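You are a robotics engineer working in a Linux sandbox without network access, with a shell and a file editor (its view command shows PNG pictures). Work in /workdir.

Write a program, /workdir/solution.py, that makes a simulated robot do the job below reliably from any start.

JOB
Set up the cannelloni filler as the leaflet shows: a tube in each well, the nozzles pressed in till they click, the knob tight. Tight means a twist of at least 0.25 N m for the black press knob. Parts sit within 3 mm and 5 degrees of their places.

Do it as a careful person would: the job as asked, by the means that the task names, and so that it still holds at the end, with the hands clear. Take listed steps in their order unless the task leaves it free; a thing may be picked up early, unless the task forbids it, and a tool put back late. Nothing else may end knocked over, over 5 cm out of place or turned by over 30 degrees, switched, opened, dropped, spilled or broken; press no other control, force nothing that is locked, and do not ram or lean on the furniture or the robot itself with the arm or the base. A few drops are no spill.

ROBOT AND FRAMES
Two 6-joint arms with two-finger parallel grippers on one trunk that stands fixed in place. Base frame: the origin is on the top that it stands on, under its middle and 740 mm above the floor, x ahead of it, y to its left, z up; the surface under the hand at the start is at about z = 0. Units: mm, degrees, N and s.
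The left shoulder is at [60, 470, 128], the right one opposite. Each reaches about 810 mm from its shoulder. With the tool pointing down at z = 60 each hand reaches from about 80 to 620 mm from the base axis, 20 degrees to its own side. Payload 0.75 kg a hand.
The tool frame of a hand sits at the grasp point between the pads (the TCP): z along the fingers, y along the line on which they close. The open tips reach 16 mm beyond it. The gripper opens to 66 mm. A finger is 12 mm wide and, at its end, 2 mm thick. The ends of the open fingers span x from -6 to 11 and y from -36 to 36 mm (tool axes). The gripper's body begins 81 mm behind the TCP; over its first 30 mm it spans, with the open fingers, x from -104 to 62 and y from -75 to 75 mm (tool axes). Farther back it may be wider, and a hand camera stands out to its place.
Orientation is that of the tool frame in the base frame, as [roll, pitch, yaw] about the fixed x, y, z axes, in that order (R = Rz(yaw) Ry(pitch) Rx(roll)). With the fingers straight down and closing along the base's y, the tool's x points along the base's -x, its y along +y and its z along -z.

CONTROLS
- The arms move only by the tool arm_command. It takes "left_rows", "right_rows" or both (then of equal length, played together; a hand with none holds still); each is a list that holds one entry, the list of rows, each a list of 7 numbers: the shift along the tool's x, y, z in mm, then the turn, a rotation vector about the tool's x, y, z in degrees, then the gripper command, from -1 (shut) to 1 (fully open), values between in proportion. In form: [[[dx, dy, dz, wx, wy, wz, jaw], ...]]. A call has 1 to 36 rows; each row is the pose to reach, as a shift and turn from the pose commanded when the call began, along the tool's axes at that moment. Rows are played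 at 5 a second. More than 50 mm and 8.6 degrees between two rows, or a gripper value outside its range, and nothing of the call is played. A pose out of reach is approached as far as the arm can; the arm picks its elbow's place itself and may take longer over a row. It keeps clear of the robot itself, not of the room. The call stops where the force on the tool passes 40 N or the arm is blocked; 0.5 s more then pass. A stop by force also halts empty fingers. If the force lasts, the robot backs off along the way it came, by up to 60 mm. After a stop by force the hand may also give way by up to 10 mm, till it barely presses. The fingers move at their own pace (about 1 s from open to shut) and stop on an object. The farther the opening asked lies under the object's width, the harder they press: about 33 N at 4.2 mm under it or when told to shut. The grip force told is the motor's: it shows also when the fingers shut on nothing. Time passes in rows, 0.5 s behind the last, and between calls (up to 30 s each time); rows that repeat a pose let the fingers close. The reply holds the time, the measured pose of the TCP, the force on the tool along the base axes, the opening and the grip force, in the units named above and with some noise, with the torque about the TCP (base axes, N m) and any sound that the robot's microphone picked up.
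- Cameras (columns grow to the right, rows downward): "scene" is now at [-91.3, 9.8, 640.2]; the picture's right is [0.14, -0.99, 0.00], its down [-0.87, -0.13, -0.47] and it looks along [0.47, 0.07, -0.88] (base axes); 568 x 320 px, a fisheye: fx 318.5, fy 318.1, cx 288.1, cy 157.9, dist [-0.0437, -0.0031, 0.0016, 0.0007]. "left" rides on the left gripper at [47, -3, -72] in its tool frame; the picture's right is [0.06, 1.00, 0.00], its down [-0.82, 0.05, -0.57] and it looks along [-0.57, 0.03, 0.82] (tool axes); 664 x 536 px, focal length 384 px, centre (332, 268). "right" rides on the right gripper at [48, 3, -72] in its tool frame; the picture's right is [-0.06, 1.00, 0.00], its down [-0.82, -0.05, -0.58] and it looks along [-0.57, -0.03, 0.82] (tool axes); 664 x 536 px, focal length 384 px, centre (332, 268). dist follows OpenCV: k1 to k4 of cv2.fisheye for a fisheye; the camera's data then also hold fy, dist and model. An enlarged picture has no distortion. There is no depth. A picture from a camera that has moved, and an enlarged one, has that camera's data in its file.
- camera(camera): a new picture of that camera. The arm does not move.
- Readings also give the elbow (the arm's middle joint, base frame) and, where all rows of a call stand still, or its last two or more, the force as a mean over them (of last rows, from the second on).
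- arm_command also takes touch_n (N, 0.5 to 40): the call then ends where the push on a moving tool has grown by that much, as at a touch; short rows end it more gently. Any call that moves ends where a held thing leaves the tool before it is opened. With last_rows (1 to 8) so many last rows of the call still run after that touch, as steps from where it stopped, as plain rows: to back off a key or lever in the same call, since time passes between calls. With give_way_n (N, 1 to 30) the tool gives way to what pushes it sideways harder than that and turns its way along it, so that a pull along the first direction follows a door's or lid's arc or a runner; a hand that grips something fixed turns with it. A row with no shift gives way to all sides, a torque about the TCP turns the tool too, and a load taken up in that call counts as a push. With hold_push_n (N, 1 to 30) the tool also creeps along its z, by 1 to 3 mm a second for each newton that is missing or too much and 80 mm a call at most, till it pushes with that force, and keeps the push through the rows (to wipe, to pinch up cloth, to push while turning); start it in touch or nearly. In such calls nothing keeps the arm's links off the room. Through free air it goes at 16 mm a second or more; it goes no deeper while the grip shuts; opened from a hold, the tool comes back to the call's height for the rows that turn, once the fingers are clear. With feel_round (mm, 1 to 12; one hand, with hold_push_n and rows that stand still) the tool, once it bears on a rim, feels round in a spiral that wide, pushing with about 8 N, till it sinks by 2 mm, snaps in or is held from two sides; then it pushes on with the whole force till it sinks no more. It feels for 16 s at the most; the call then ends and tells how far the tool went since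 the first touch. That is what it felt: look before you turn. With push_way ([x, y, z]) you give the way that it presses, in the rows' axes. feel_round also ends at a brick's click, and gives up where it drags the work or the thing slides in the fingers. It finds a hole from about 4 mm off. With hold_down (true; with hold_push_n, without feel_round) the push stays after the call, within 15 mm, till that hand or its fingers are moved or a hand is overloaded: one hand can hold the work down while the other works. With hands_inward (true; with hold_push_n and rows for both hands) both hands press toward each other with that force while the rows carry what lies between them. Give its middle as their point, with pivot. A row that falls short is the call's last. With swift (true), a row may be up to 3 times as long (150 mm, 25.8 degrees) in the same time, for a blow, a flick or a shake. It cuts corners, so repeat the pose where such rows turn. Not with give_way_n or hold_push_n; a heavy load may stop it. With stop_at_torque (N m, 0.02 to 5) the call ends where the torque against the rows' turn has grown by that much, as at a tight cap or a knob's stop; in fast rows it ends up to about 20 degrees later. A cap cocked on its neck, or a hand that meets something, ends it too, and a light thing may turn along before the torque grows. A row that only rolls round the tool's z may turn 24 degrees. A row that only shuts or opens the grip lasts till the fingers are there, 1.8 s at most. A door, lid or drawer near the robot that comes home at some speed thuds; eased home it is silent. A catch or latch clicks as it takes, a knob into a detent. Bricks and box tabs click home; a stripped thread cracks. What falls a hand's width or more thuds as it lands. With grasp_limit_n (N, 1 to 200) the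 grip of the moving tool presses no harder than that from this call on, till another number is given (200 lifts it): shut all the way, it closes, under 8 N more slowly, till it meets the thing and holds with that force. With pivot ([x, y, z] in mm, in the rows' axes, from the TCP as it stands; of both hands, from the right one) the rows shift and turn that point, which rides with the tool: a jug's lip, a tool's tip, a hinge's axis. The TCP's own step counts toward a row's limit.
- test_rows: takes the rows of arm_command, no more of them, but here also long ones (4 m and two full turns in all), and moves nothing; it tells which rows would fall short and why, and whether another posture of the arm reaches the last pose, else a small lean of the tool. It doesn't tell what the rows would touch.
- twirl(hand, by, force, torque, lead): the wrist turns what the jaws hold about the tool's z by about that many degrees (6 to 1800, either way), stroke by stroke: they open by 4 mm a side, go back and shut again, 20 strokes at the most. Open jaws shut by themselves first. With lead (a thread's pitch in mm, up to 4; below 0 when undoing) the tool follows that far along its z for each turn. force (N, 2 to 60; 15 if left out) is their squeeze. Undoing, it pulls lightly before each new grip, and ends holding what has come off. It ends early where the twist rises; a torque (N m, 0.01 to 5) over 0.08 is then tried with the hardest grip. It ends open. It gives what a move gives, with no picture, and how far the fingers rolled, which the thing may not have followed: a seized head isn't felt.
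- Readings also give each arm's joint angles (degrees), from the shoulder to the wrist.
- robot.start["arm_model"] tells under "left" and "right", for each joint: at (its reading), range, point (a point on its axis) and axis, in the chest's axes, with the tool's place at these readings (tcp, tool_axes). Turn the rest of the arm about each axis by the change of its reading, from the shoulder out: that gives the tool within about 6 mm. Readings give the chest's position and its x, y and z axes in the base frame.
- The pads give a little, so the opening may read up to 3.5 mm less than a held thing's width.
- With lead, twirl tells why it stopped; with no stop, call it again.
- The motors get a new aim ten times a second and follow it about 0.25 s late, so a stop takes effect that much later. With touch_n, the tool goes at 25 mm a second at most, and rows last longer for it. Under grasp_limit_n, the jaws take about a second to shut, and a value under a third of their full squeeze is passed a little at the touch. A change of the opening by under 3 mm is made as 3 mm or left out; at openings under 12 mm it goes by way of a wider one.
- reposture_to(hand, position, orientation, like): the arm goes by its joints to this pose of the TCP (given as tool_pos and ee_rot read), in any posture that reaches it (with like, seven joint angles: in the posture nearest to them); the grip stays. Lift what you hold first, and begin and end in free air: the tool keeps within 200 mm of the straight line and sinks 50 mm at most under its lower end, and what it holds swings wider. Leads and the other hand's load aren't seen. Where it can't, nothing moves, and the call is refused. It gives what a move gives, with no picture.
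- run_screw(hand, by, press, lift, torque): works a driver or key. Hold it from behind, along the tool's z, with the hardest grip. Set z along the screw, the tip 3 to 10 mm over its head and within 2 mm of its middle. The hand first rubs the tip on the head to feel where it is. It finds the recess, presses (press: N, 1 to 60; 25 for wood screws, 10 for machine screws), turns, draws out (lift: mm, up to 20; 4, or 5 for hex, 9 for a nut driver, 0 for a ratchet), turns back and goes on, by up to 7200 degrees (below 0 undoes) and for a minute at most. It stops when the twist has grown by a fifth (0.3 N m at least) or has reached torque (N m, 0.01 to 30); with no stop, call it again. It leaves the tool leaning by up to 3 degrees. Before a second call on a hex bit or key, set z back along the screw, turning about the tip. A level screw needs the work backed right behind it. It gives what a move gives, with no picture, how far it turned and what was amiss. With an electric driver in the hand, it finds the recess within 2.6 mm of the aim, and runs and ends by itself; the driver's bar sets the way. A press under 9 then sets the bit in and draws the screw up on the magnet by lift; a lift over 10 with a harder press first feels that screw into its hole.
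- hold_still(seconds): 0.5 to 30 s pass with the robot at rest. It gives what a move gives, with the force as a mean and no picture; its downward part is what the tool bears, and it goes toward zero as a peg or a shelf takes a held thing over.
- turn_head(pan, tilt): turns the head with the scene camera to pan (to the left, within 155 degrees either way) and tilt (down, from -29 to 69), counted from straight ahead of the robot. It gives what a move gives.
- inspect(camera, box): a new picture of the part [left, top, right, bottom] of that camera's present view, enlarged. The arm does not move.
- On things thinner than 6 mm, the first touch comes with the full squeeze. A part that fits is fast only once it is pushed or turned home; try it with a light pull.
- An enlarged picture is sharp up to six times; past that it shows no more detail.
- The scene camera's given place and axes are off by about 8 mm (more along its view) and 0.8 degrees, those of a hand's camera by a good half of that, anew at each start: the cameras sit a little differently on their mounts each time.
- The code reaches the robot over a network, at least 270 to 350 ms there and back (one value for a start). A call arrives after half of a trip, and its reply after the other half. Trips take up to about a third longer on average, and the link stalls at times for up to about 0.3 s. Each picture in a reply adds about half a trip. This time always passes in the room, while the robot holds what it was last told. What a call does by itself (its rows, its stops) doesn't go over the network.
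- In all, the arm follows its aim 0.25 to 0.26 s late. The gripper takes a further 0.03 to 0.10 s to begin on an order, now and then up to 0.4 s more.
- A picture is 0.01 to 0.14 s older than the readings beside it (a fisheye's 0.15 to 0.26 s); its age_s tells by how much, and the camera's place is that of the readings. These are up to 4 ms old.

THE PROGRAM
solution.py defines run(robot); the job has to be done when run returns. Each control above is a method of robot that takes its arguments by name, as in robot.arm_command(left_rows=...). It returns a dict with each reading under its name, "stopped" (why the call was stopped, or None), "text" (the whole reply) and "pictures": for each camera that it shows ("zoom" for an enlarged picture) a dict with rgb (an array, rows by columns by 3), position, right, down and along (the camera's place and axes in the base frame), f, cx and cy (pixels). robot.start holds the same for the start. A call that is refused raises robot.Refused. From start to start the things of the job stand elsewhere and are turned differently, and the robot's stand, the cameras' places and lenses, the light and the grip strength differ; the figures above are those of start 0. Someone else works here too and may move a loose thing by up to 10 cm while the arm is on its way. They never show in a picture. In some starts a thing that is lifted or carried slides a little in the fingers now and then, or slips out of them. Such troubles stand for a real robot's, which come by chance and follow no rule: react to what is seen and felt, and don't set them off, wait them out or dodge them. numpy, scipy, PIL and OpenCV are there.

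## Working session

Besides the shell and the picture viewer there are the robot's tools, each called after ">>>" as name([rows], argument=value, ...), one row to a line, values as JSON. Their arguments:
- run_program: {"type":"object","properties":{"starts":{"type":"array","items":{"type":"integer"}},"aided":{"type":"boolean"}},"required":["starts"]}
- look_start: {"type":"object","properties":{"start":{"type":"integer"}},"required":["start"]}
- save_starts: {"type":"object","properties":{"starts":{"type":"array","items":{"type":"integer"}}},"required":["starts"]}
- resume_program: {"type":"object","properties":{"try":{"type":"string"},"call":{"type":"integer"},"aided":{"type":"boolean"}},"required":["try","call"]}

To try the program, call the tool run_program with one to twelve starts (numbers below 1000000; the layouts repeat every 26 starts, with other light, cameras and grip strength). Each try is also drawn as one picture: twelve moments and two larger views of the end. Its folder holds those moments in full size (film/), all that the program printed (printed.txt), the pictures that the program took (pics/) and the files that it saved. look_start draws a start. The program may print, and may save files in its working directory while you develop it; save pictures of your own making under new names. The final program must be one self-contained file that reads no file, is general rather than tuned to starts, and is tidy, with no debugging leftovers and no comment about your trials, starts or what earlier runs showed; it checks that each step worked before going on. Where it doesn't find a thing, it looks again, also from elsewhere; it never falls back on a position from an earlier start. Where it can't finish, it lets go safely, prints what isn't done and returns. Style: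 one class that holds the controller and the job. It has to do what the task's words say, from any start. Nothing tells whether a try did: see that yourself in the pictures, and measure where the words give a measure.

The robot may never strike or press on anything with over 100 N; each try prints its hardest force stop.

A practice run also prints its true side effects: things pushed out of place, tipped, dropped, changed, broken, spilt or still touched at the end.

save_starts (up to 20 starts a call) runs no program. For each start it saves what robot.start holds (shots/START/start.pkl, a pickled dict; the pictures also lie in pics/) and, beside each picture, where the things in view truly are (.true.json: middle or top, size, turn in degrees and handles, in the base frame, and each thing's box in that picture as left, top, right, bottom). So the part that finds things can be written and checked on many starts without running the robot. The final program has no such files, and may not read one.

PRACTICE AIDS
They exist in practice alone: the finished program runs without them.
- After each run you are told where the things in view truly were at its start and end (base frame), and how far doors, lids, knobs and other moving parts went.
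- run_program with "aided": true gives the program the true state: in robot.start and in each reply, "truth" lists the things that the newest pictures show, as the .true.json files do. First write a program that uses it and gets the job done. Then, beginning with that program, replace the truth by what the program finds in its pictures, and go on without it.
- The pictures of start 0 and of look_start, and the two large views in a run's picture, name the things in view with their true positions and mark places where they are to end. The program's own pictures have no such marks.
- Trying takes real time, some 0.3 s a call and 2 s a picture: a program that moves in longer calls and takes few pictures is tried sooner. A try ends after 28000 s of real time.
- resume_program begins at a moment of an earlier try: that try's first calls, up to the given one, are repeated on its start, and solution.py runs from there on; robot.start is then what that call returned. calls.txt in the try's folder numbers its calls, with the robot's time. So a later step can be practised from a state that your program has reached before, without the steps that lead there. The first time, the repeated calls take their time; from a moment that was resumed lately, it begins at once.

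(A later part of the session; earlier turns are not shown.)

View /workdir/runs/054_start219/film.png

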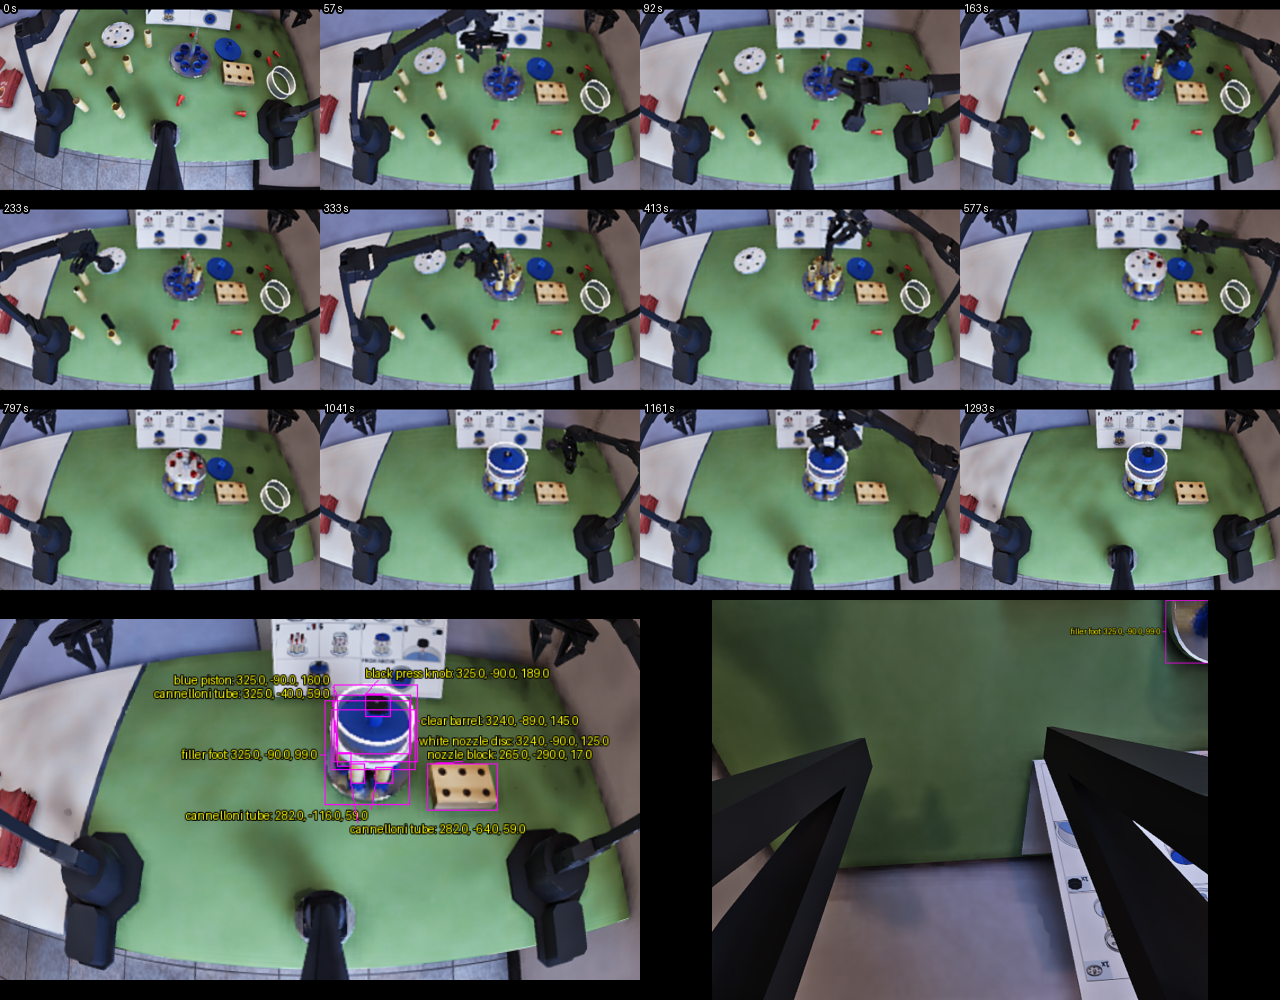

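```bash
cd /workdir && sed -n 1,20p solution.py; sed -n 60,77p solution.py; sed -n 206,298p solution.py; sed -n 645,840p solution.py
```

```text
"""Sets up the cannelloni filler as its leaflet shows.

The head camera finds the parts. Pictures of the filler's base calibrate both arms and their
cameras. Each part is then looked at from close by, picked up, measured in the grip, put in its
place and checked there. Lengths are in mm, angles in degrees, and poses are 4 x 4 matrices.
"""
from collections import Counter
from types import SimpleNamespace as Record

import cv2
import numpy as np
from scipy.spatial import ConvexHull
from scipy.spatial.transform import Rotation

X, Y, Z = 0, 1, 2
norm = np.linalg.norm


# ---- Poses. All of these also take stacks of their arguments.

    return np.degrees(np.arccos(np.clip(pose[..., 2, 2], -1, 1)))


# ---- The arms.

SIDE = {'left': -1.0, 'right': 1.0}
UPPER_ARM, FOREARM, HAND = np.array([59.6, 0.0, 300.0]), 300.0, 199.65
STRAIGHT = np.degrees(np.arctan2(UPPER_ARM[X], UPPER_ARM[Z]))  # the elbow's angle when the arm is stretched
JOINT_RANGE = np.array([[-100, 100], [-60, 68], [20, 165], [-110, 110], [15, 122], [-171, 171]], float)
CAMERA_MOUNT = {'left': twist([47.2, -2.3, -70.5, -28.15, -26.45, 83.65]),
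                'right': twist([47.1, 3.7, -71.8, -26.9, -28.55, 90.2])}
PAD = np.array([2.5, 0.0, 12.0])  # where the fingers touch what they hold, in the tool frame
AXLE = PAD * [0, 0, 1]  # the same place, on the axis of the wrist's last joint
ELBOW = np.array([15.0, 0.0, 295.0])  # the middle of the elbow's back, in the upper arm's frame
LINK_RADIUS = 36.0
FULL_OPENING = 66.0


def fingers(opening):
    edges, hulls = [], []
    for side in (-1, 1):
        def put(points):
            return (np.array(points) + [0, opening / 2, 0]) * [1, side, 1]
        edges += [line(*put([(7.15, 1.63, 17.93), (14.89, 17.82, -20)]), 24),
                  line(*put([(1.84, -0.1, 16.9), (-1.81, -0.13, 16.88)]), 6),
                  line(*put([(-2.79, -0.02, 15.77), (-15.79, 3.62, -20)]), 24)]
        hulls += [put(FINGER_TIP), put(FINGER_ROOT)]
    return make_shape(edges, hulls=hulls)


WELL_CIRCLE, WELL_TOP, ROD_TOP = 50.0, 30.0, 199.0


def nozzle_disc(filled=(), rim=True, **traits):
    """The disc with nozzles in the holes of these numbers. Behind the barrel its rim doesn't show."""
    edges = [circle(16, 30), loop([(x, y, 30) for x, y in six(8.3)], 4)] + rim * [circle(78, 0), circle(78, 15), circle(72, 15)]
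    solids = [(0, 0, 7.2, 78, 0, 8), (0, 0, 72, 78, 0, 15), (0, 0, 7.2, 16, 0, 30)]
    for number, (x, y) in enumerate(six(WELL_CIRCLE)):
        edges += [circle(12, 22, x, y), circle(8.3, 23, x, y)] if number in filled else [circle(8.35, 8, x, y)]
        solids += [(x, y, 8.3, 12, 8, 22.5)] * (number in filled)
    return make_shape(edges, rim * [(0, 0, 0, 78, 15, 78)], solids, **traits)


BLOCK = box(-46, 46, -67.5, 67.5, 0, 35)
SHEET = apply(turn(Y, 30.4), box(0, 4, -211.5, 211.5, 0, 302))

# colour: as the cameras see it. count: how many there are. spin: the turn about its axis after
# which it looks the same (0: any). rests: the ways it can lie on the table, as the axis' tilt and the
# middle's height. lean: the greatest tilt at which it is looked for on other things. marks: points that
# show its colour. reversible: it is the same with either end up.
SHAPES = {
    'base': make_shape(
        [circle(r, WELL_TOP, x, y) for x, y in six(WELL_CIRCLE) for r in (16.4, 19.6)]
        + [circle(87.9, 14.1), circle(89.75, 11.5), circle(89.75, 1.9)],
        [(x, y, 19, 19.6, WELL_TOP, 19.6) for x, y in six(WELL_CIRCLE)],
        [(x, y, 16.4, 19.6, 14, WELL_TOP) for x, y in six(WELL_CIRCLE)]
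        + [(0, 0, 0, 89.75, 1.9, 11.5), (0, 0, 0, 87.9, 1.9, 14.1), (0, 0, 0, 8, 14, 149), (0, 0, 0, 5, 149, ROD_TOP)],
        colour='blue', count=1, spin=60, rests=[(0, 20)], middle=np.array([0, 0, 20.0]),
        marks=np.array([(x, y, 26) for x, y in six(33) + six(67)])),
    'leaflet': make_shape(
        [line(SHEET[0], SHEET[3], 60), line(SHEET[0], SHEET[4], 60), line(SHEET[3], SHEET[7], 60)],
        hulls=[np.vstack([SHEET, SHEET * [1, 1, 0]])], colour='pale', count=1, spin=360, rests=[(0, 0)],
        middle=np.zeros(3), marks=apply(turn(Y, 30.4), [(0, y, 20) for y in range(-195, 200, 30)])),
    'block': make_shape(
        [loop(BLOCK[4:], 16), loop(BLOCK[:4], 10)] + [circle(8.7, 35, x, y)[::2] for x in (-25, 25) for y in (-45.5, 0, 45.5)],
        hulls=[BLOCK], colour='pale', count=1, spin=180, rests=[(0, 17.5)],
        marks=np.array([(x, y, 35) for x in (-40, 0, 40) for y in (-60, -23, 23, 60)])),
    'disc': nozzle_disc(colour='pale', count=1, spin=60, rests=[(0, 15)], lean=45,
                        marks=np.array([(x, y, 8) for x, y in six(30) + six(68)])),
    'piston': make_shape(
        [circle(66, 0), circle(66, 8), circle(15, 40), circle(5.6, 40)], [(0, 0, 0, 66, 8, 66), (0, 0, 10, 15, 40, 15)],
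        [(0, 0, 5.6, 66, 0, 8), (0, 0, 5.6, 15, 0, 40)], colour='blue', count=1, spin=0, rests=[(0, 20)], lean=45,
        marks=np.array([(x, y, 8) for x, y in six(25) + six(58)])),
    'barrel': make_shape(
        [circle(r, z) for r, z in ((66.8, 55), (71, 55), (71, 0))], [], [(0, 0, 66.8, 71, 0, 55)],
        colour='pale', count=1, spin=0, rests=[(0, 27.5), (90, 71)], lean=60, clear=True, reversible=True,
        marks=circle(69, 54)[::6, :3]),
    'tube': pipe(11.55, 14, 90, colour='pale', count=6, spin=0, rests=[(0, 45), (90, 14)],
                 marks=np.array([(x, y, z) for x, y in six(7)[::2] for z in (8, 30, 50, 70)])),
    'sleeve': pipe(8.7, 14, 96, colour='black', count=1, spin=0, rests=[(0, 48), (90, 14)],
                   marks=np.array([(x, y, z) for x, y in six(7)[::2] for z in (8, 35, 60, 88)])),
    'nozzle': make_shape(
        [circle(5.5, 0), circle(4.05, 0), circle(6, 28), circle(12, 28), circle(12, 42), circle(8.3, 43)],
        [(0, 0, 0, 5.5, 18, 8.2), (0, 0, 18, 8.2, 28, 8.2), (0, 0, 28, 12, 42, 12)],
        [(0, 0, 4.5, 5.5, 0, 9), (0, 0, 5.2, 6.8, 9, 18), (0, 0, 6, 8.2, 18, 28), (0, 0, 8.3, 12, 28, 42.5)],
        colour='red', count=6, spin=0, rests=[(77, 10.3), (180, 21.5), (0, 21.5)], lean=180,
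        middle=np.array([0, 0, 21.5]),
        marks=np.array([(x, y, z) for r, z in ((2, 4), (4, 14), (5, 24), (9, 36)) for x, y in six(r)[::2]])),
    'knob': make_shape(
        [circle(19.7, 19, lobe=-1.1), circle(19.7, 5.3, lobe=-1.1), circle(4.7, 19), circle(9.6, 0), circle(4.7, 0)], [],
        [(0, 0, 4.7, 19.5, 5.3, 19), (0, 0, 4.7, 9.6, 0, 5.3)],
        colour='black', count=1, spin=45, rests=[(0, 9.5), (180, 9.5), (90, 19.2)], lean=180,
        marks=np.array([(x, y, z) for x, y in six(13) for z in (8, 16)])),
}
ARM_BASE = make_shape(solids=[(0, 0, 0, 75, 0, 160), (0, 0, 0, 108, 0, 22)], hulls=[box(-220, 0, -60, 60, 0, 70)])
SHOULDER_ZONE = make_shape(solids=[(0, 0, 0, 102, 75, 215)])  # the robot keeps its hands out of it
ARM_LINKS = [make_shape(hulls=[box(*size)]) for size in
             ((-35, 75, -38, 38, -30, 335), (-35, 35, -35, 35, -30, 335), (-45, 45, -45, 45, 0, 70), (-130, 65, -80, 80, -135, 18))]
HEAD_POLE = make_shape(solids=[(0, 0, 0, 52, 0, 70)],
                       hulls=[np.vstack([box(-25, 25, -22, 22, 0, 1), box(-150, -85, -22, 22, 540, 541)])])


def stuffed(*size):
    """Balls (x, y, z, radius) that fill a box, with its corners."""
    corners = box(*size)
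    r = np.ptp(corners, axis=0).min() / 2
    axes = [np.linspace(a + r, b - r, 1 + int(np.ceil((b - a - 2 * r) / (1.3 * r)))) for a, b in zip(size[::2], size[1::2])]
    centres = np.stack(np.meshgrid(*axes), -1).reshape(-1, 3)
    return np.vstack([np.c_[centres, np.full(len(centres), r)], np.c_[corners, np.zeros(8)]])


                   on='piston', seat=187, entry=ROD_TOP),
}
RELAY_TILTS = (77, 62, -77, -62, 90, -90, 45, 30, 15, 0, -15, 110, 130)
ALL_TILTS = tuple(range(-153, 160, 9))
AZIMUTHS = np.arange(0, 360, 10.0)

# The joints give by SAG (degrees per N m, and at no load) and stick within FRICTION of their aim.
SAG = np.array([[0, 0.16, 0, 0.84, 0, 0], [0, 0, 0.45, 0, 0, 0]])
FRICTION = np.array([[0, 0.07, 0, 0, 0, 0], [0.12, 0.24, 0.33, 0.18, 0.26, 0.2]])
COMPLIANCE = np.array([0.25, 0.27, 0.27, 0.7, 0.3, 4.0])  # degrees per N m of a push
PARKED = np.array([9.0, -5.0, 82.0, 0.0, 103.0, 9.0])
STANDOFF = 45.0
STROKE = 300.0  # of the wrist, in turning the knob
KNOB_DOWN = 180.0  # the height of the knob's foot on the piston
KNOB_SQUEEZE = 12  # N while the knob runs freely, so that the fingers slip where it stops
KNOB_TWIST = 0.48  # N m as read, which leaves 0.25 N m well exceeded after the wrist's friction


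def cheapest(plans):
    return min(filter(None, plans), key=lambda plan: plan.cost, default=None)


class Filler:
    """The controller of both arms, and the job that they do."""

    def __init__(self, robot):
        self.robot, self.reply = robot, robot.start
        self.arms = [Record(hand=hand, offset=np.zeros(6), stand=np.zeros(3), mount=CAMERA_MOUNT[hand], bias=np.zeros(6),
                            way=np.zeros(6), order=None, goal=None, known=False, opening=FULL_OPENING, held=None, grip=None)
                     for hand in SIDE]
        self.things = []
        self.base = self.first_base = None
        self.table = np.array([-60.0, 700.0, -700.0, 700.0])
        self.head_tilt, self.head_error = 62, np.eye(4)
        self.evidence = []
        self.lost = {}  # by kind, where a part was last known to be
        self.hunches = []  # where a missing part may have shown
        self.mirages = []  # where a part seemed to be and wasn't
        self.snags = []  # poses in which an arm had a setback
        self.vain_searches = 0
        self.sounds = ''
        self.ready = self.tight = False
        for arm in self.arms:
            self.guess_order(arm)

    # ---- Where an arm is.

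    def reading(self, arm):
        """The joint angles that the motors tell."""
        pose = shift(*self.reply[arm.hand + '_tool_pos'])
        pose[:3, :3] = Rotation.from_euler('xyz', self.reply[arm.hand + '_ee_rot'], degrees=True).as_matrix()
        return backward(arm.hand, pose)

    def joints(self, arm):
        return self.reading(arm) + arm.offset

    def tool(self, arm, q=None):
        return shift(*arm.stand) @ forward(arm.hand, self.joints(arm) if q is None else q)

    def solve(self, arm, tool, least=0.0):
        return backward(arm.hand, shift(*-arm.stand) @ tool, least)

    def width(self, arm):
        return self.reply[arm.hand + '_grip_width']

    # ---- Moving an arm.

    def order_for(self, arm, q, way):
        """The joint angles to ask for, so that soft, sticky joints that come that way end at q."""
        load = gravity_load(arm.hand, q)
        return q - arm.offset - SAG[0] * load - SAG[1] + way * (FRICTION[0] * abs(load) + FRICTION[1])

    def guess_order(self, arm):
        """Takes up the commanded pose from the readings, when it isn't known."""
        arm.goal, arm.way, arm.bias, arm.known = self.joints(arm), np.zeros(6), np.zeros(6), False
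        arm.order = self.order_for(arm, arm.goal, arm.way)

    def restate_order(self, arm):
        """Makes the commanded pose known again, with the elbow bent the usual way."""
        pose = forward(arm.hand, arm.order)
        angles = Rotation.from_matrix(pose[:3, :3]).as_euler('xyz', degrees=True)
        self.reply = self.robot.reposture_to(hand=arm.hand, position=pose[:3, 3].tolist(), orientation=angles.tolist(),
                                             like=np.insert(arm.order, 2, 0).tolist())
        arm.known = True

    def trim(self, arm):
        """Counts the next moves from where the arm has come to rest, not from where it was sent."""
        arm.goal = self.joints(arm)
        arm.bias = arm.order - self.order_for(arm, arm.goal, arm.way)

    def relax(self, arm):
        """Sets the order in the middle of the joints' friction, so that jolts leave the arm where it is."""
        arm.goal, arm.way, arm.bias = self.joints(arm), np.zeros(6), np.zeros(6)
        self.send(arm, np.linspace(arm.order, self.order_for(arm, arm.goal, arm.way), 3)[1:])

    def send(self, arm, orders, **options):
        """Plays joint orders as rows. A stop that wasn't asked for, or a lost part, is a setback."""
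        jaw = 2 * arm.opening / FULL_OPENING - 1
        orders = np.vstack([arm.order, orders])
        poses = forward(arm.hand, orders)
        steps = untwist(inverse(poses[:-1]) @ poses[1:])
        most = np.where(np.diff(orders[:, :5], axis=0).any(1), 8, 22)
        pieces = 1 + np.maximum(norm(steps[:, :3], axis=1) / 47, norm(steps[:, 3:], axis=1) / most).astype(int)
        orders = np.vstack([np.linspace(a, b, n + 1)[1:] for a, b, n in zip(orders, orders[1:], pieces)])
        for part in np.array_split(orders, 1 + (len(orders) - 1) // 36):
            steps = untwist(inverse(forward(arm.hand, arm.order)) @ forward(arm.hand, part)).round(4)
            rows = [step + [jaw] for step in steps.tolist()]
            self.reply = self.robot.arm_command(**{arm.hand + '_rows': [rows]}, **options)
            arm.order = part[-1]
            self.sounds += self.reply.get('heard') or ''
            if self.reply['stopped']:
                for each in self.arms:  # a stop resets the commanded poses of both
                    self.guess_order(each)
                if 'torque grew' in self.reply['stopped']:
                    return
                raise RuntimeError('the %s arm was stopped: %s' % (arm.hand, self.reply['stopped']))
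            if 'out of reach' in self.reply['text']:
                self.guess_order(arm)
                raise RuntimeError('the %s arm does not reach so far' % arm.hand)
            if self.reply[arm.hand + '_joint angles'][3] < STRAIGHT - 2:
                self.restate_order(arm)
            if arm.held and not self.holds(arm, arm.held):
                raise RuntimeError('the %s slipped out' % arm.held.kind)

    def holds(self, arm, thing):
        width = PARTS[thing.kind].width
        return min(0.5 * width, width - 3.6) < self.width(arm) < width + 4

    def follow(self, arm, waypoints, pace, **options):
        """Goes through joint waypoints at about pace mm a row, starting and ending gently."""
        dense = through(np.vstack([arm.goal, waypoints]), 24 if len(np.atleast_2d(waypoints)) < 6 else 3)
        poses = forward(arm.hand, dense)
        steps = untwist(inverse(poses[:-1]) @ poses[1:])
        effort = np.max([norm(steps[:, :3], axis=1), 6 * norm(steps[:, 3:], axis=1), 4 * abs(np.diff(dense, axis=0)).max(1)], 0)
        effort *= np.interp(dense[1:, 2], [24, 36], [max(pace / 14, 1), 1])
        effort = np.r_[0, np.cumsum(effort + 1e-9)]
        count = int(np.ceil(effort[-1] / pace)) + 2
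        speeds = np.minimum(np.minimum(np.arange(1, count + 1) / 1.5, np.arange(count, 0, -1) / 2.5), 1)
        marks = np.cumsum(speeds) / speeds.sum() * effort[-1]
        path = np.stack([np.interp(marks, effort, joint) for joint in dense.T], -1)
        path = np.vstack([path] + [path[-1]] * (5 if path[-1, 2] < 45 else 0))  # nearly stretched, the arm settles slowly
        ways = []
        for q in path:
            arm.way = np.where(abs(q - arm.goal) > 1e-3, np.sign(q - arm.goal), arm.way)
            arm.goal = q
            ways.append(arm.way)
        self.send(arm, self.order_for(arm, path, np.array(ways)) + arm.bias, **options)

    def glide(self, arm, tool, pace=12.0, **options):
        """Moves the tool in a straight line."""
        start = self.tool(arm, arm.goal)
        path = self.solve(arm, start @ twist(np.linspace(0, 1, 9)[1:, None] * untwist(inverse(start) @ tool)), 17)
        self.follow(arm, np.clip(path - arm.offset, *(JOINT_RANGE + [-3, 3]).T) + arm.offset, pace, **options)

    def slopes(self, arm, point, q):
        """A point of the tool frame, and how many mm a degree of each joint moves it."""
        places = apply(self.tool(arm, q + 0.01 * np.eye(7, 6, -1)), point)
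        return places[0], (places[1:] - places[0]) / 0.01

    def nudge(self, arm, point, target, pace=4.0, **options):
        """Brings a point of the tool frame to the target with the wrist left still: it moves in jumps."""
        q = arm.goal.copy()
        for _ in range(3):
            place, slopes = self.slopes(arm, point, q)
            q[:3] += np.linalg.solve(slopes[:3].T, target - place).clip(-6, 6)
            q[2] = max(q[2], 16 + arm.offset[2])
        self.follow(arm, np.where(abs(q - arm.goal) > [0.02, 0.06, 0.03, 1, 1, 1], q, arm.goal), pace, **options)

    def wiggle(self, arm, point, size=3.5):
        """Takes a point of the tool frame to and fro on the level. It doesn't circle, which would turn the parts below."""
        phases = np.radians(np.arange(0, 361, 10))[:, None]
        path = np.tile(arm.goal, (len(phases), 1))
        path[:, :3] += size * np.sin([2, 3] * phases) @ inverse(self.slopes(arm, point, arm.goal)[1][:3])[:2]
        path[:, 2] = path[:, 2].clip(16 + arm.offset[2])
        self.follow(arm, path, 2.5)

    def push(self, arm, point, force, rest):
        """Adds to the joint order of rest what makes a blocked point of the tool frame push with that force."""
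        torque = np.degrees(self.slopes(arm, point, arm.goal)[1]) @ force / 1000
        self.send(arm, np.linspace(arm.order, rest + COMPLIANCE * torque, 5)[1:])

    def settle(self, arm, point, target, across, along):
        """Nudges a point of the tool frame until it is within about so many mm of the target, sideways and in height."""
        for step in range(8):
            self.trim(arm)
            error = target - apply(self.tool(arm), point)
            if norm(error[:2]) < across * 1.1 ** step and abs(error[Z]) < along + 0.15 * step:
                break
            self.nudge(arm, point, target - [0, 0, error[Z] * (abs(error[Z]) < along / 2)])

    def set_jaws(self, arm, opening, **options):
        arm.opening = opening
        self.send(arm, np.tile(arm.order, (3, 1)), **options)

    # ---- Keeping clear of things.
```

```bash
cd /workdir && sed -n 1419,1879p solution.py
```

```text
    def plan(self, kind):
        """The best way to get on with a kind of part: straight to a place, else by way of the table, else with less room."""
        placements, loose = self.placements(kind), self.loose(kind)
        loose = [thing for thing in loose if self.on_filler(thing.shape, thing.pose)] or loose
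        plan = cheapest(Record(thing=thing, **vars(plan)) for thing in loose for plan in self.direct_plans(kind, thing.pose, placements))
        for leeway in (0, 0.5, 2.5, 5):
            plan = plan or cheapest(self.relay_plan(thing, self.relay_picks(thing, leeway), placements) for thing in loose)
        return plan

    # ---- Taking a part.

    def look_round(self, arm, thing):
        """Measures a part and its neighbours from close by."""
        view = self.hand_view(arm)
        middle = apply(thing.pose, thing.shape.middle)
        fit = self.refit(view, thing, 5)
        if thing.kind == 'knob' or thing.kind == 'nozzle' and abs(tilt_of(thing.pose) - 90) > 45:
            thing.pose = overturned(thing.shape, thing.pose)  # from afar it looks the same with either end up
            fit = max(fit, self.refit(view, thing, 5),
                      key=lambda fit: fit.merit + 150 * (thing.kind == 'knob' and hub_agrees(view, fit.pose)))
        if fit.share < 0.62 or fit.count < 35:
            self.disbelieve(thing)
            self.discover([view], [thing.kind], area_round(middle, 120))
            raise RuntimeError('the %s is not where it was' % thing.kind)
        thing.pose = fit.pose
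        for other in [other for kind in STEPS for other in self.loose(kind) if other is not thing]:
            if norm(other.pose[:3, 3] - middle) < 160 + other.shape.radius and self.shown(view, other) > 0.7:
                fit = self.refit(view, other, 4)
                if fit.share > 0.75 and fit.count > 40:
                    other.pose = fit.pose

    def pick(self, plan):
        """Takes up a part, and tells whether the plan still holds."""
        arm, thing, part = plan.arm, plan.thing, PARTS[plan.thing.kind]
        self.snags.append((arm, plan.stance @ plan.grip))  # stays if the arm doesn't get there
        self.travel(arm, self.solve(arm, plan.stance @ plan.grip @ shift(z=-STANDOFF)), part.width + part.slack)
        self.snags.pop()
        believed = thing.pose
        self.look_round(arm, thing)
        stance = thing.pose @ inverse(believed) @ plan.stance
        if tilt_of(stance) < 45 and thing.kind != 'disc':
            stance = stance @ turn(Z, -untwist(inverse(plan.stance) @ stance)[5])
        spins = np.array([0, -4, 4, -8, 8, -14, 14, -20, 20] if thing.kind != 'disc' else [0, -3, 3])
        grips = turn(Z, spins) @ plan.grip
        cost = self.pick_effort(arm, thing.kind, stance @ grips, plan.leeway + 1.5) + 0.03 * abs(spins)
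        if not np.isfinite(cost.min()):
            return False
        grip = grips[cost.argmin()]
        tool = stance @ grip
        self.trim(arm)
        if norm(apply(inverse(tool) @ self.tool(arm), PAD)[:2] - PAD[:2]) > 25:
            self.cross(arm, self.solve(arm, tool @ shift(z=-STANDOFF)))
        self.glide(arm, tool @ shift(z=-26))
        self.trim(arm)
        self.glide(arm, tool, 8.0)
        if norm(apply(self.tool(arm), PAD) - apply(tool, PAD)) > 7:
            raise RuntimeError('something is in the way of the fingers')
        self.settle(arm, PAD, apply(tool, PAD), *((0.9, 1.3) if arm.goal[2] > 56 else (1.4, 1.7)))
        self.set_jaws(arm, 0.0, grasp_limit_n=part.force)
        if not self.holds(arm, thing) or self.width(arm) > part.width + 2.5:
            if not at_rest(thing.shape, thing.pose):
                self.back_off(arm)
                self.disbelieve(thing)
            raise RuntimeError('the fingers missed the %s' % thing.kind)
        arm.held, arm.grip = thing, inverse(stance) @ self.tool(arm)
        arm.grip = arm.grip @ shift(y=apply(inverse(arm.grip), apply(grip, PAD))[Y])
        self.lift(arm)
        self.measure_grip(arm, self.hand_view(arm))
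        if norm(apply(arm.grip - grip, PAD)) < 9 or not at_rest(thing.shape, stance):
            return True
        self.glide(arm, stance @ arm.grip, 5.0)  # it has slid to the fingers' ends, and is put back to be taken anew
        self.let_go(arm)
        thing.pose = stance
        return False

    def lift(self, arm):
        """Raises the held part straight up, off the table or out of the filler."""
        thing, height = arm.held, 25.0
        pose = self.tool(arm) @ inverse(arm.grip)
        if self.on_filler(thing.shape, pose):
            height = max(PARTS[thing.kind].seat + self.hover(thing.kind) - apply(pose, thing.shape.skin)[:, Z].min(), 3)
        self.glide(arm, shift(z=height) @ self.tool(arm, arm.goal), 8.0)

    # ---- Putting a part down.

    def measure_grip(self, arm, view):
        """Finds how the held part sits in the fingers. A wall between the flat pads may slide, but hardly turns."""
        thing, tool = arm.held, self.tool(arm)
        view, pads, wall = self.without(view, thing), tool @ shift(*PAD), bool(PARTS[thing.kind].aside)
        play = [9, 0.4, 9, 0.5, 0.5, 1] if wall else np.inf
        fit = refine(view, thing.shape, thing.pose, pads, [1.2, 0.5, 1.2, 0.5, 0.6, 0.5], reaches=(5, 4, 3, 3, 2, 2))
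        for sigma, blur, tries in (([2.5, 0.7, 2.5, 1.5, 4, 1.5], 1.2, 2500), ([7, 1, 9, 4, 12, 4], 2.0, 8000)):
            if fit.share < 0.75:
                wider = locate(view, thing.shape, thing.pose, pads, np.minimum(sigma, play), blur, tries)
                fit = max(fit, wider, key=lambda fit: fit.merit if wall else fit.share)
        if fit.share > 0.5:
            thing.pose, arm.grip = fit.pose, inverse(fit.pose) @ tool

    def measure_anchor(self, view, anchor):
        """The pose of a part of the filler as this arm in this posture sees it."""
        if anchor.kind == 'disc':
            return self.measure_disc(view)
        view = self.without(view, anchor)
        if anchor is self.base:
            fit = refine(view, anchor.shape, anchor.pose, anchor.pose, [0.8, 0.8, 0.6, 0.15, 0.15, 0.2])
        else:
            fit = locate(view, anchor.shape, anchor.pose, anchor.pose, [1.2, 1.2, 0.8, 0.15, 0.15, 3], blur=1.5, tries=1200)
        return fit.pose if fit.share > 0.6 and fit.count > 40 else anchor.pose

    def measure_disc(self, view, rim=True):
        """As measure_anchor. The disc has play on its rod, so its turn is taken up for good."""
        disc, nozzles = self.the('disc'), [thing for thing in self.things if thing.kind == 'nozzle' and thing.placed]
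        holes = apply(disc.pose, np.c_[six(WELL_CIRCLE), np.zeros(6)])
        shape = nozzle_disc([norm(holes - nozzle.pose[:3, 3], axis=1).argmin() for nozzle in nozzles], rim)
        fit = locate(self.without(view, disc, *nozzles), shape, disc.pose, disc.pose, [1.2, 1.2, 1, 0.2, 0.2, 3], blur=1.5, tries=1200)
        if fit.share < 0.6 or fit.count < 40:
            return disc.pose
        disc.pose = disc.pose @ turn(Z, fit.change[5])
        return fit.pose

    def skew(self, disc):
        """By how much a pose of the disc is turned from where its holes lie over the wells."""
        return (untwist(inverse(self.base.pose) @ disc)[5] + 30) % 60 - 30

    def put(self, arm, slot):
        """Fits the held part into its place."""
        thing = arm.held
        kind, part = thing.kind, PARTS[thing.kind]
        anchor, hover = self.slots(kind)[0], self.hover(kind)
        spins = turn(Z, np.arange(0, 360, 60 if kind == 'disc' else 5.0))
        slot = self.best_spin(arm, anchor.pose, slot @ spins)
        self.travel(arm, self.solve(arm, shift(z=hover) @ anchor.pose @ slot @ arm.grip, 17))
        self.sounds = ''
        for attempt in range(6):
            view = self.hand_view(arm)
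            self.measure_grip(arm, view)
            seen = self.measure_anchor(view, anchor)
            seat = shift(*apply(turn(Z, 100 * attempt), [0.5 * attempt * (attempt > 1), 0, 0])) @ seen @ slot
            gate = shift(z=part.entry - part.seat + 5) @ seat
            self.trim(arm)
            self.glide(arm, gate @ arm.grip, 10.0)
            self.settle(arm, inverse(arm.grip)[:3, 3], gate[:3, 3], 0.7, 2.8)
            if kind == 'nozzle':
                done = self.press(arm, seat, seen @ turn(Z, -self.skew(seen)) @ slot)
            else:
                done = self.lower(arm, seat) and self.is_down(arm, seat)
            if done:
                break
            self.glide(arm, shift(z=hover) @ seat @ arm.grip, 10.0)
        else:
            raise RuntimeError('the %s does not go in' % kind)
        if kind == 'barrel':
            self.square(arm)
        self.let_go(arm)
        self.check(arm, thing, seen @ slot, anchor, slot)

    def best_spin(self, arm, frame, places):
        cost = self.place_effort(arm, arm.held.kind, frame @ places @ arm.grip, 5.0)
        if not np.isfinite(cost.min()):
            raise RuntimeError('the %s cannot be put in as it is held' % arm.held.kind)
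        return places[cost.argmin()]

    def lower(self, arm, seat):
        """Lowers the held part from the gate to its seat, and tells whether it got there."""
        kind, part = arm.held.kind, PARTS[arm.held.kind]
        foot, depth = inverse(arm.grip)[:3, 3], part.entry - part.seat
        for k, height in enumerate(np.linspace(depth - 8, -1.5, 2 + int(depth / 45))):
            if k == 0 or depth < 20:
                self.nudge(arm, foot, seat[:3, 3] + [0, 0, height])
            else:
                self.glide(arm, shift(z=height) @ seat @ arm.grip, 6.0)
            limit = seat[Z, 3] + height + (10 if k else 4.5)
            if kind == 'barrel' and k == 0 or part.entry == ROD_TOP and apply(self.tool(arm), foot)[Z] > limit:
                self.wiggle(arm, foot)
            if apply(self.tool(arm), foot)[Z] > limit:
                return False
        return True

    def is_down(self, arm, seat):
        self.measure_grip(arm, self.hand_view(arm))
        return arm.held.pose[Z, 3] - seat[Z, 3] < 4.5

    def press(self, arm, seat, true_seat):
        """Pushes the held nozzle home till it clicks, and leaves it over its tube: the disc turns with it."""
        if not self.lower(arm, seat):
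            return False
        foot, rest, aside = inverse(arm.grip)[:3, 3], arm.order, 0.0
        round_ = np.cross([0, 0, 1], seat[:3, 3] - self.base.pose[:3, 3]) / WELL_CIRCLE
        for force in (7, 12, 16, 20, 23, 26, 29, 31, 33, 35):
            if 'snap' in self.sounds or norm(self.reply[arm.hand + '_ft_force']) > 32:
                break
            aside = np.clip(aside + 1.2 * round_ @ (true_seat[:3, 3] - apply(self.tool(arm), foot)), -7, 7)
            self.push(arm, foot, aside * round_ - [0, 0, force], rest)
        self.push(arm, foot, np.zeros(3), rest)
        if 'snap' not in self.sounds:
            return False
        for _ in range(4):
            self.trim(arm)
            place = apply(self.tool(arm), foot)
            error = round_ @ (true_seat[:3, 3] - place)
            if abs(error) < 0.9:
                break
            self.nudge(arm, foot, place + error * round_)
        return True

    def square(self, arm):
        """Turns the disc by the held, seated barrel till its nozzles stand over the wells."""
        for _ in range(5):
            disc = self.measure_disc(self.hand_view(arm), rim=False)
            if abs(self.skew(disc)) < 1.1:
                break
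            self.trim(arm)
            self.glide(arm, disc @ turn(Z, -self.skew(disc)) @ shift(z=-1) @ inverse(disc) @ self.tool(arm), 3.0)

    def let_go(self, arm):
        thing = arm.held
        thing.pose, arm.held = self.tool(arm) @ inverse(arm.grip), None
        self.set_jaws(arm, PARTS[thing.kind].width + 9)
        self.glide(arm, self.tool(arm, arm.goal) @ shift(z=-STANDOFF), 10.0)

    def check(self, arm, thing, seat, anchor, slot):
        """Looks whether a part that was let go sits in its place. The barrel has to be seen whole for that."""
        limits, square = [4.5, 4, 4], True
        if thing.kind == 'barrel':
            options = self.viewpoints(arm, apply(seat, thing.shape.middle), (190, 220, 250), 20)
            self.travel(arm, options[norm(options - arm.goal, axis=1).argmin()], FULL_OPENING)
        view = self.hand_view(arm)
        if thing.kind == 'barrel':
            disc = self.measure_disc(view, rim=False)
            seat, limits, square = disc @ slot, [3, 2.6, 3], abs(self.skew(disc)) < 2.5
        fit = locate(self.without(view, thing), thing.shape, seat, seat, [1.5, 1.5, 2.5, 1, 1, 2], blur=1.2)
        if fit.share < 0.7:
            wider = locate(self.without(view, thing), thing.shape, seat, seat, [5, 5, 8, 8, 8, 5], blur=2.0, tries=8000)
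            fit = wider if wider.share > fit.share + 0.12 else fit
        errors = np.array([norm(fit.change[:2]), abs(fit.change[Z]), norm(fit.change[3:5])])
        thing.pose = fit.pose
        thing.placed = thing.kind == 'nozzle' or bool(fit.share > 0.48 and (errors < limits).all() and square)
        if not thing.placed:
            if fit.share < 0.6:
                self.forget(thing)
            raise RuntimeError('the %s is not in its place' % thing.kind)
        if thing.kind == 'nozzle':
            self.measure_anchor(view, anchor)
        thing.pose = anchor.pose @ slot @ turn(Z, fit.change[5])

    def lay(self, arm, spots):
        """Sets the held part down on the table, at the handiest of the spots."""
        thing = arm.held
        places = (np.array(spots)[:, None] @ turn(Z, AZIMUTHS)).reshape(-1, 4, 4)
        cost = self.pick_effort(arm, thing.kind, places @ arm.grip, 4.0)
        if not np.isfinite(cost.min()):
            raise RuntimeError('the %s cannot be set down as it is held' % thing.kind)
        spot = places[cost.argmin()]
        self.travel(arm, self.solve(arm, shift(z=25) @ spot @ arm.grip))
        self.measure_grip(arm, self.hand_view(arm))
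        middle, target = apply(inverse(arm.grip), thing.shape.middle), apply(spot, thing.shape.middle)
        self.trim(arm)
        self.glide(arm, shift(z=7) @ spot @ arm.grip, 8.0)
        self.trim(arm)
        self.nudge(arm, middle, target - [0, 0, 1])
        self.let_go(arm)
        thing.pose = shift(*(apply(thing.pose, thing.shape.middle) - target)[:2]) @ spot
        if not at_rest(thing.shape, spot):
            self.forget(thing)
            self.search()

    # ---- Tightening the knob.

    def over_knob(self, arm, knob, rise=0.0, wound=-STROKE / 2):
        """The tool's pose round the knob or above it, with the wrist so wound, as nearly along the rod as a bent elbow allows."""
        point = apply(knob.pose, [0, 0, PARTS['knob'].height + rise])
        x, y, _ = point - shoulder(arm.hand)
        leans = turn(Z, np.degrees(np.arctan2(y, x))) @ turn(Y, 180 - np.arange(0, 6 + rise / 3, 0.25))
        q = self.solve(arm, shift(*point) @ leans @ shift(*-AXLE))
        q[:, 5] = arm.offset[5] + SIDE[arm.hand] * wound
        return self.tool(arm, q[np.argmax(joint_margin(q - arm.offset).clip(None, 6))])

    def roll(self, arm, angle, step, **options):
        """Turns the tool about its axis, clockwise as seen from behind, by about step degrees a row."""
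        change = SIDE[arm.hand] * angle * np.eye(6)[5]
        arm.goal = arm.goal + change
        self.send(arm, arm.order + np.linspace(0, 1, 2 + int(abs(angle) / step))[1:, None] * change, **options)

    def measure_knob(self, arm, knob):
        view = self.without(self.hand_view(arm), knob, self.base)
        for spread, tries in ((1.2, 600), (6, 4000)):
            fits = [locate(view, knob.shape, knob.pose @ turn(Z, spin), knob.pose, [spread, spread, 1.5, 0.4, 0.4, 5], 1.2, tries)
                    for spin in (0, 15, 30)]
            fit = max(fits, key=lambda fit: fit.merit)
            if fit.share > 0.6:
                break
        if fit.share < 0.45:
            raise RuntimeError('the knob is not to be seen on the rod')
        knob.pose = shift(*fit.pose[:3, 3]) @ turn(Z, untwist(fit.pose)[5])

    def torque(self, arm):
        return self.reply[arm.hand + '_wrist_torque'][Z]

    def wound(self, arm):
        """How far the wrist is turned clockwise from its middle."""
        return SIDE[arm.hand] * self.reading(arm)[5]

    def snug(self, arm):
        """Turns the knob on in small steps while it resists, and tells whether it came tight."""
        self.set_jaws(arm, 0.0, grasp_limit_n=200)
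        easy = 0
        while easy < 4 and self.wound(arm) < 160:
            self.roll(arm, 3.5, 2)
            if self.torque(arm) > KNOB_TWIST:
                return True
            easy = easy + 1 if self.torque(arm) < 0.14 else 0
        self.set_jaws(arm, 0.0, grasp_limit_n=KNOB_SQUEEZE)
        return False

    def stroke(self, arm):
        """Grips the knob, turns it through the wrist's range and lets go. Tells whether it came tight."""
        self.set_jaws(arm, 0.0, grasp_limit_n=KNOB_SQUEEZE)
        if not self.holds(arm, self.the('knob')):
            raise RuntimeError('the fingers missed the knob')
        self.nudge(arm, AXLE, apply(self.tool(arm, arm.goal), AXLE) - [0, 0, 1])
        tight = False
        for _ in range(8):
            if tight or self.wound(arm) > STROKE / 2 - 8:
                break
            self.roll(arm, min(STROKE / 2 - self.wound(arm), STROKE / 2), 7, stop_at_torque=0.14)
            tight = bool(self.reply['stopped'] or self.torque(arm) > 0.18) and self.snug(arm)
        self.relax(arm)
        self.set_jaws(arm, PARTS['knob'].width + PARTS['knob'].slack)
        return tight

    def tighten(self):
        """Runs the knob down the rod, stroke by stroke, till it is tight on the piston."""
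        knob, part = self.the('knob'), PARTS['knob']
        arm = min(self.arms, key=lambda arm: norm(shoulder(arm.hand) - knob.pose[:3, 3]))
        self.travel(arm, self.solve(arm, self.over_knob(arm, knob) @ shift(x=-30, z=-15)), part.width + part.slack)
        for _ in range(14):
            self.measure_knob(arm, knob)
            tool = self.over_knob(arm, knob)
            error = apply(tool, AXLE) - apply(self.tool(arm), AXLE)
            if norm(error[:2]) > 1.8 or abs(error[Z]) > 3.5 or tilt_of(inverse(tool) @ self.tool(arm)) > 1.5:
                self.glide(arm, tool, 8.0)
                self.settle(arm, AXLE, apply(tool, AXLE), 1.5, 4.0)
            self.relax(arm)
            tight = self.stroke(arm)
            if tight:
                break
            for angle in [-STROKE / 4 - self.wound(arm) / 2] * 2:
                self.roll(arm, angle, 20)
        self.measure_knob(arm, knob)
        self.glide(arm, self.over_knob(arm, knob, STANDOFF, self.wound(arm)), 8.0)
        self.tight = tight and knob.pose[Z, 3] < KNOB_DOWN + 3
        if not self.tight:
            raise RuntimeError('the knob does not come down tight')

    # ---- The steps.

    def remaining(self, kind):
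        return SHAPES[kind].count - sum(thing.kind == kind and thing.placed for thing in self.things)

    def advance(self, kind):
        """Brings one part to its place, or to where it can be taken better."""
        if not self.loose(kind):
            self.search()
        if not self.loose(kind):
            self.vain_searches += 1
            raise RuntimeError('no %s is to be found' % kind)
        plan = self.early_plan(kind) or self.plan(kind)
        if not plan:
            self.snags = []
            for thing in self.loose(kind) if kind in self.lost else []:
                self.disbelieve(thing)
            raise RuntimeError('no way to take a %s' % kind)
        if self.pick(plan):
            if plan.slot is None:
                self.lay(plan.arm, [plan.spot])
            else:
                self.put(plan.arm, plan.slot)

    def back_off(self, arm):
        """Relieves an arm and draws it out of a tight spot."""
        if arm.held and not self.holds(arm, arm.held):
            arm.held.pose = self.tool(arm) @ inverse(arm.grip)
            self.forget(arm.held)
            arm.held = None
        arm.goal, arm.bias = self.joints(arm), np.zeros(6)
        if arm.held:
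            self.lift(arm)
        elif self.clearance(arm, arm.goal[None], self.width(arm))[0][0] < 15:
            if self.width(arm) > 2 and arm.opening < self.width(arm) + 4:
                self.set_jaws(arm, min(self.width(arm) + 9, FULL_OPENING))
            self.glide(arm, self.tool(arm) @ shift(z=-STANDOFF), 10.0)

    def empty_hand(self, arm):
        self.back_off(arm)
        if arm.held:
            self.lay(arm, self.free_spots(arm.held.kind, arm.held))

    def set_down(self, arm):
        """Lowers the held part onto whatever lies under it, and lets go."""
        for _ in range(30):
            target = shift(z=-10) @ self.tool(arm, arm.goal)
            self.glide(arm, target, 4.0)
            if self.tool(arm)[Z, 3] > target[Z, 3] + 6:
                break
        self.let_go(arm)

    def recover(self):
        """Empties the hands after a setback and looks over the table again."""
        self.snags += [(arm, self.tool(arm)) for arm in self.arms if not self.parked(arm)]
        for arm in self.arms:
            self.empty_hand(arm)
        if self.ready:
            self.search()

    def to_do(self):
        """The steps that aren't done yet, in their order."""
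        return ['preparing'] * (not self.ready) + [kind for kind in STEPS if self.remaining(kind)] + ['tightening'] * (not self.tight)

    def attempt(self, action, *arguments):
        """Tells whether an action went through without a setback."""
        try:
            action(*arguments)
        except (RuntimeError, self.robot.Refused) as setback:
            print('Setback: %s.' % setback)
            return False
        return True

    def take(self, step):
        if step == 'preparing':
            self.prepare()
        elif step == 'tightening':
            self.tighten()
        else:
            self.advance(step)

    def finish(self):
        """Leaves both hands open, empty and clear of the work."""
        for arm in self.arms:
            if arm.held and not self.attempt(self.empty_hand, arm):
                self.attempt(self.set_down, arm)
            for _ in range(2):
                if self.attempt(self.park, arm):
                    break
                self.attempt(self.back_off, arm)

    def work(self):
        tries, setbacks, upset = Counter(), Counter(), False
        while self.to_do():
            step = self.to_do()[0]
            if setbacks[step] > 9 or tries[step] > 40 or self.vain_searches > 3:
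                break
            upset = not ((not upset or self.attempt(self.recover)) and self.attempt(self.take, step))
            tries[step] += 1
            setbacks[step] += upset
        self.finish()
        left = ['%d %s' % (self.remaining(step), step) if step in STEPS else step for step in self.to_do()]
        print('Not done: %s.' % ', '.join(left) if left else 'The filler is set up.')


def run(robot):
    Filler(robot).work()
```

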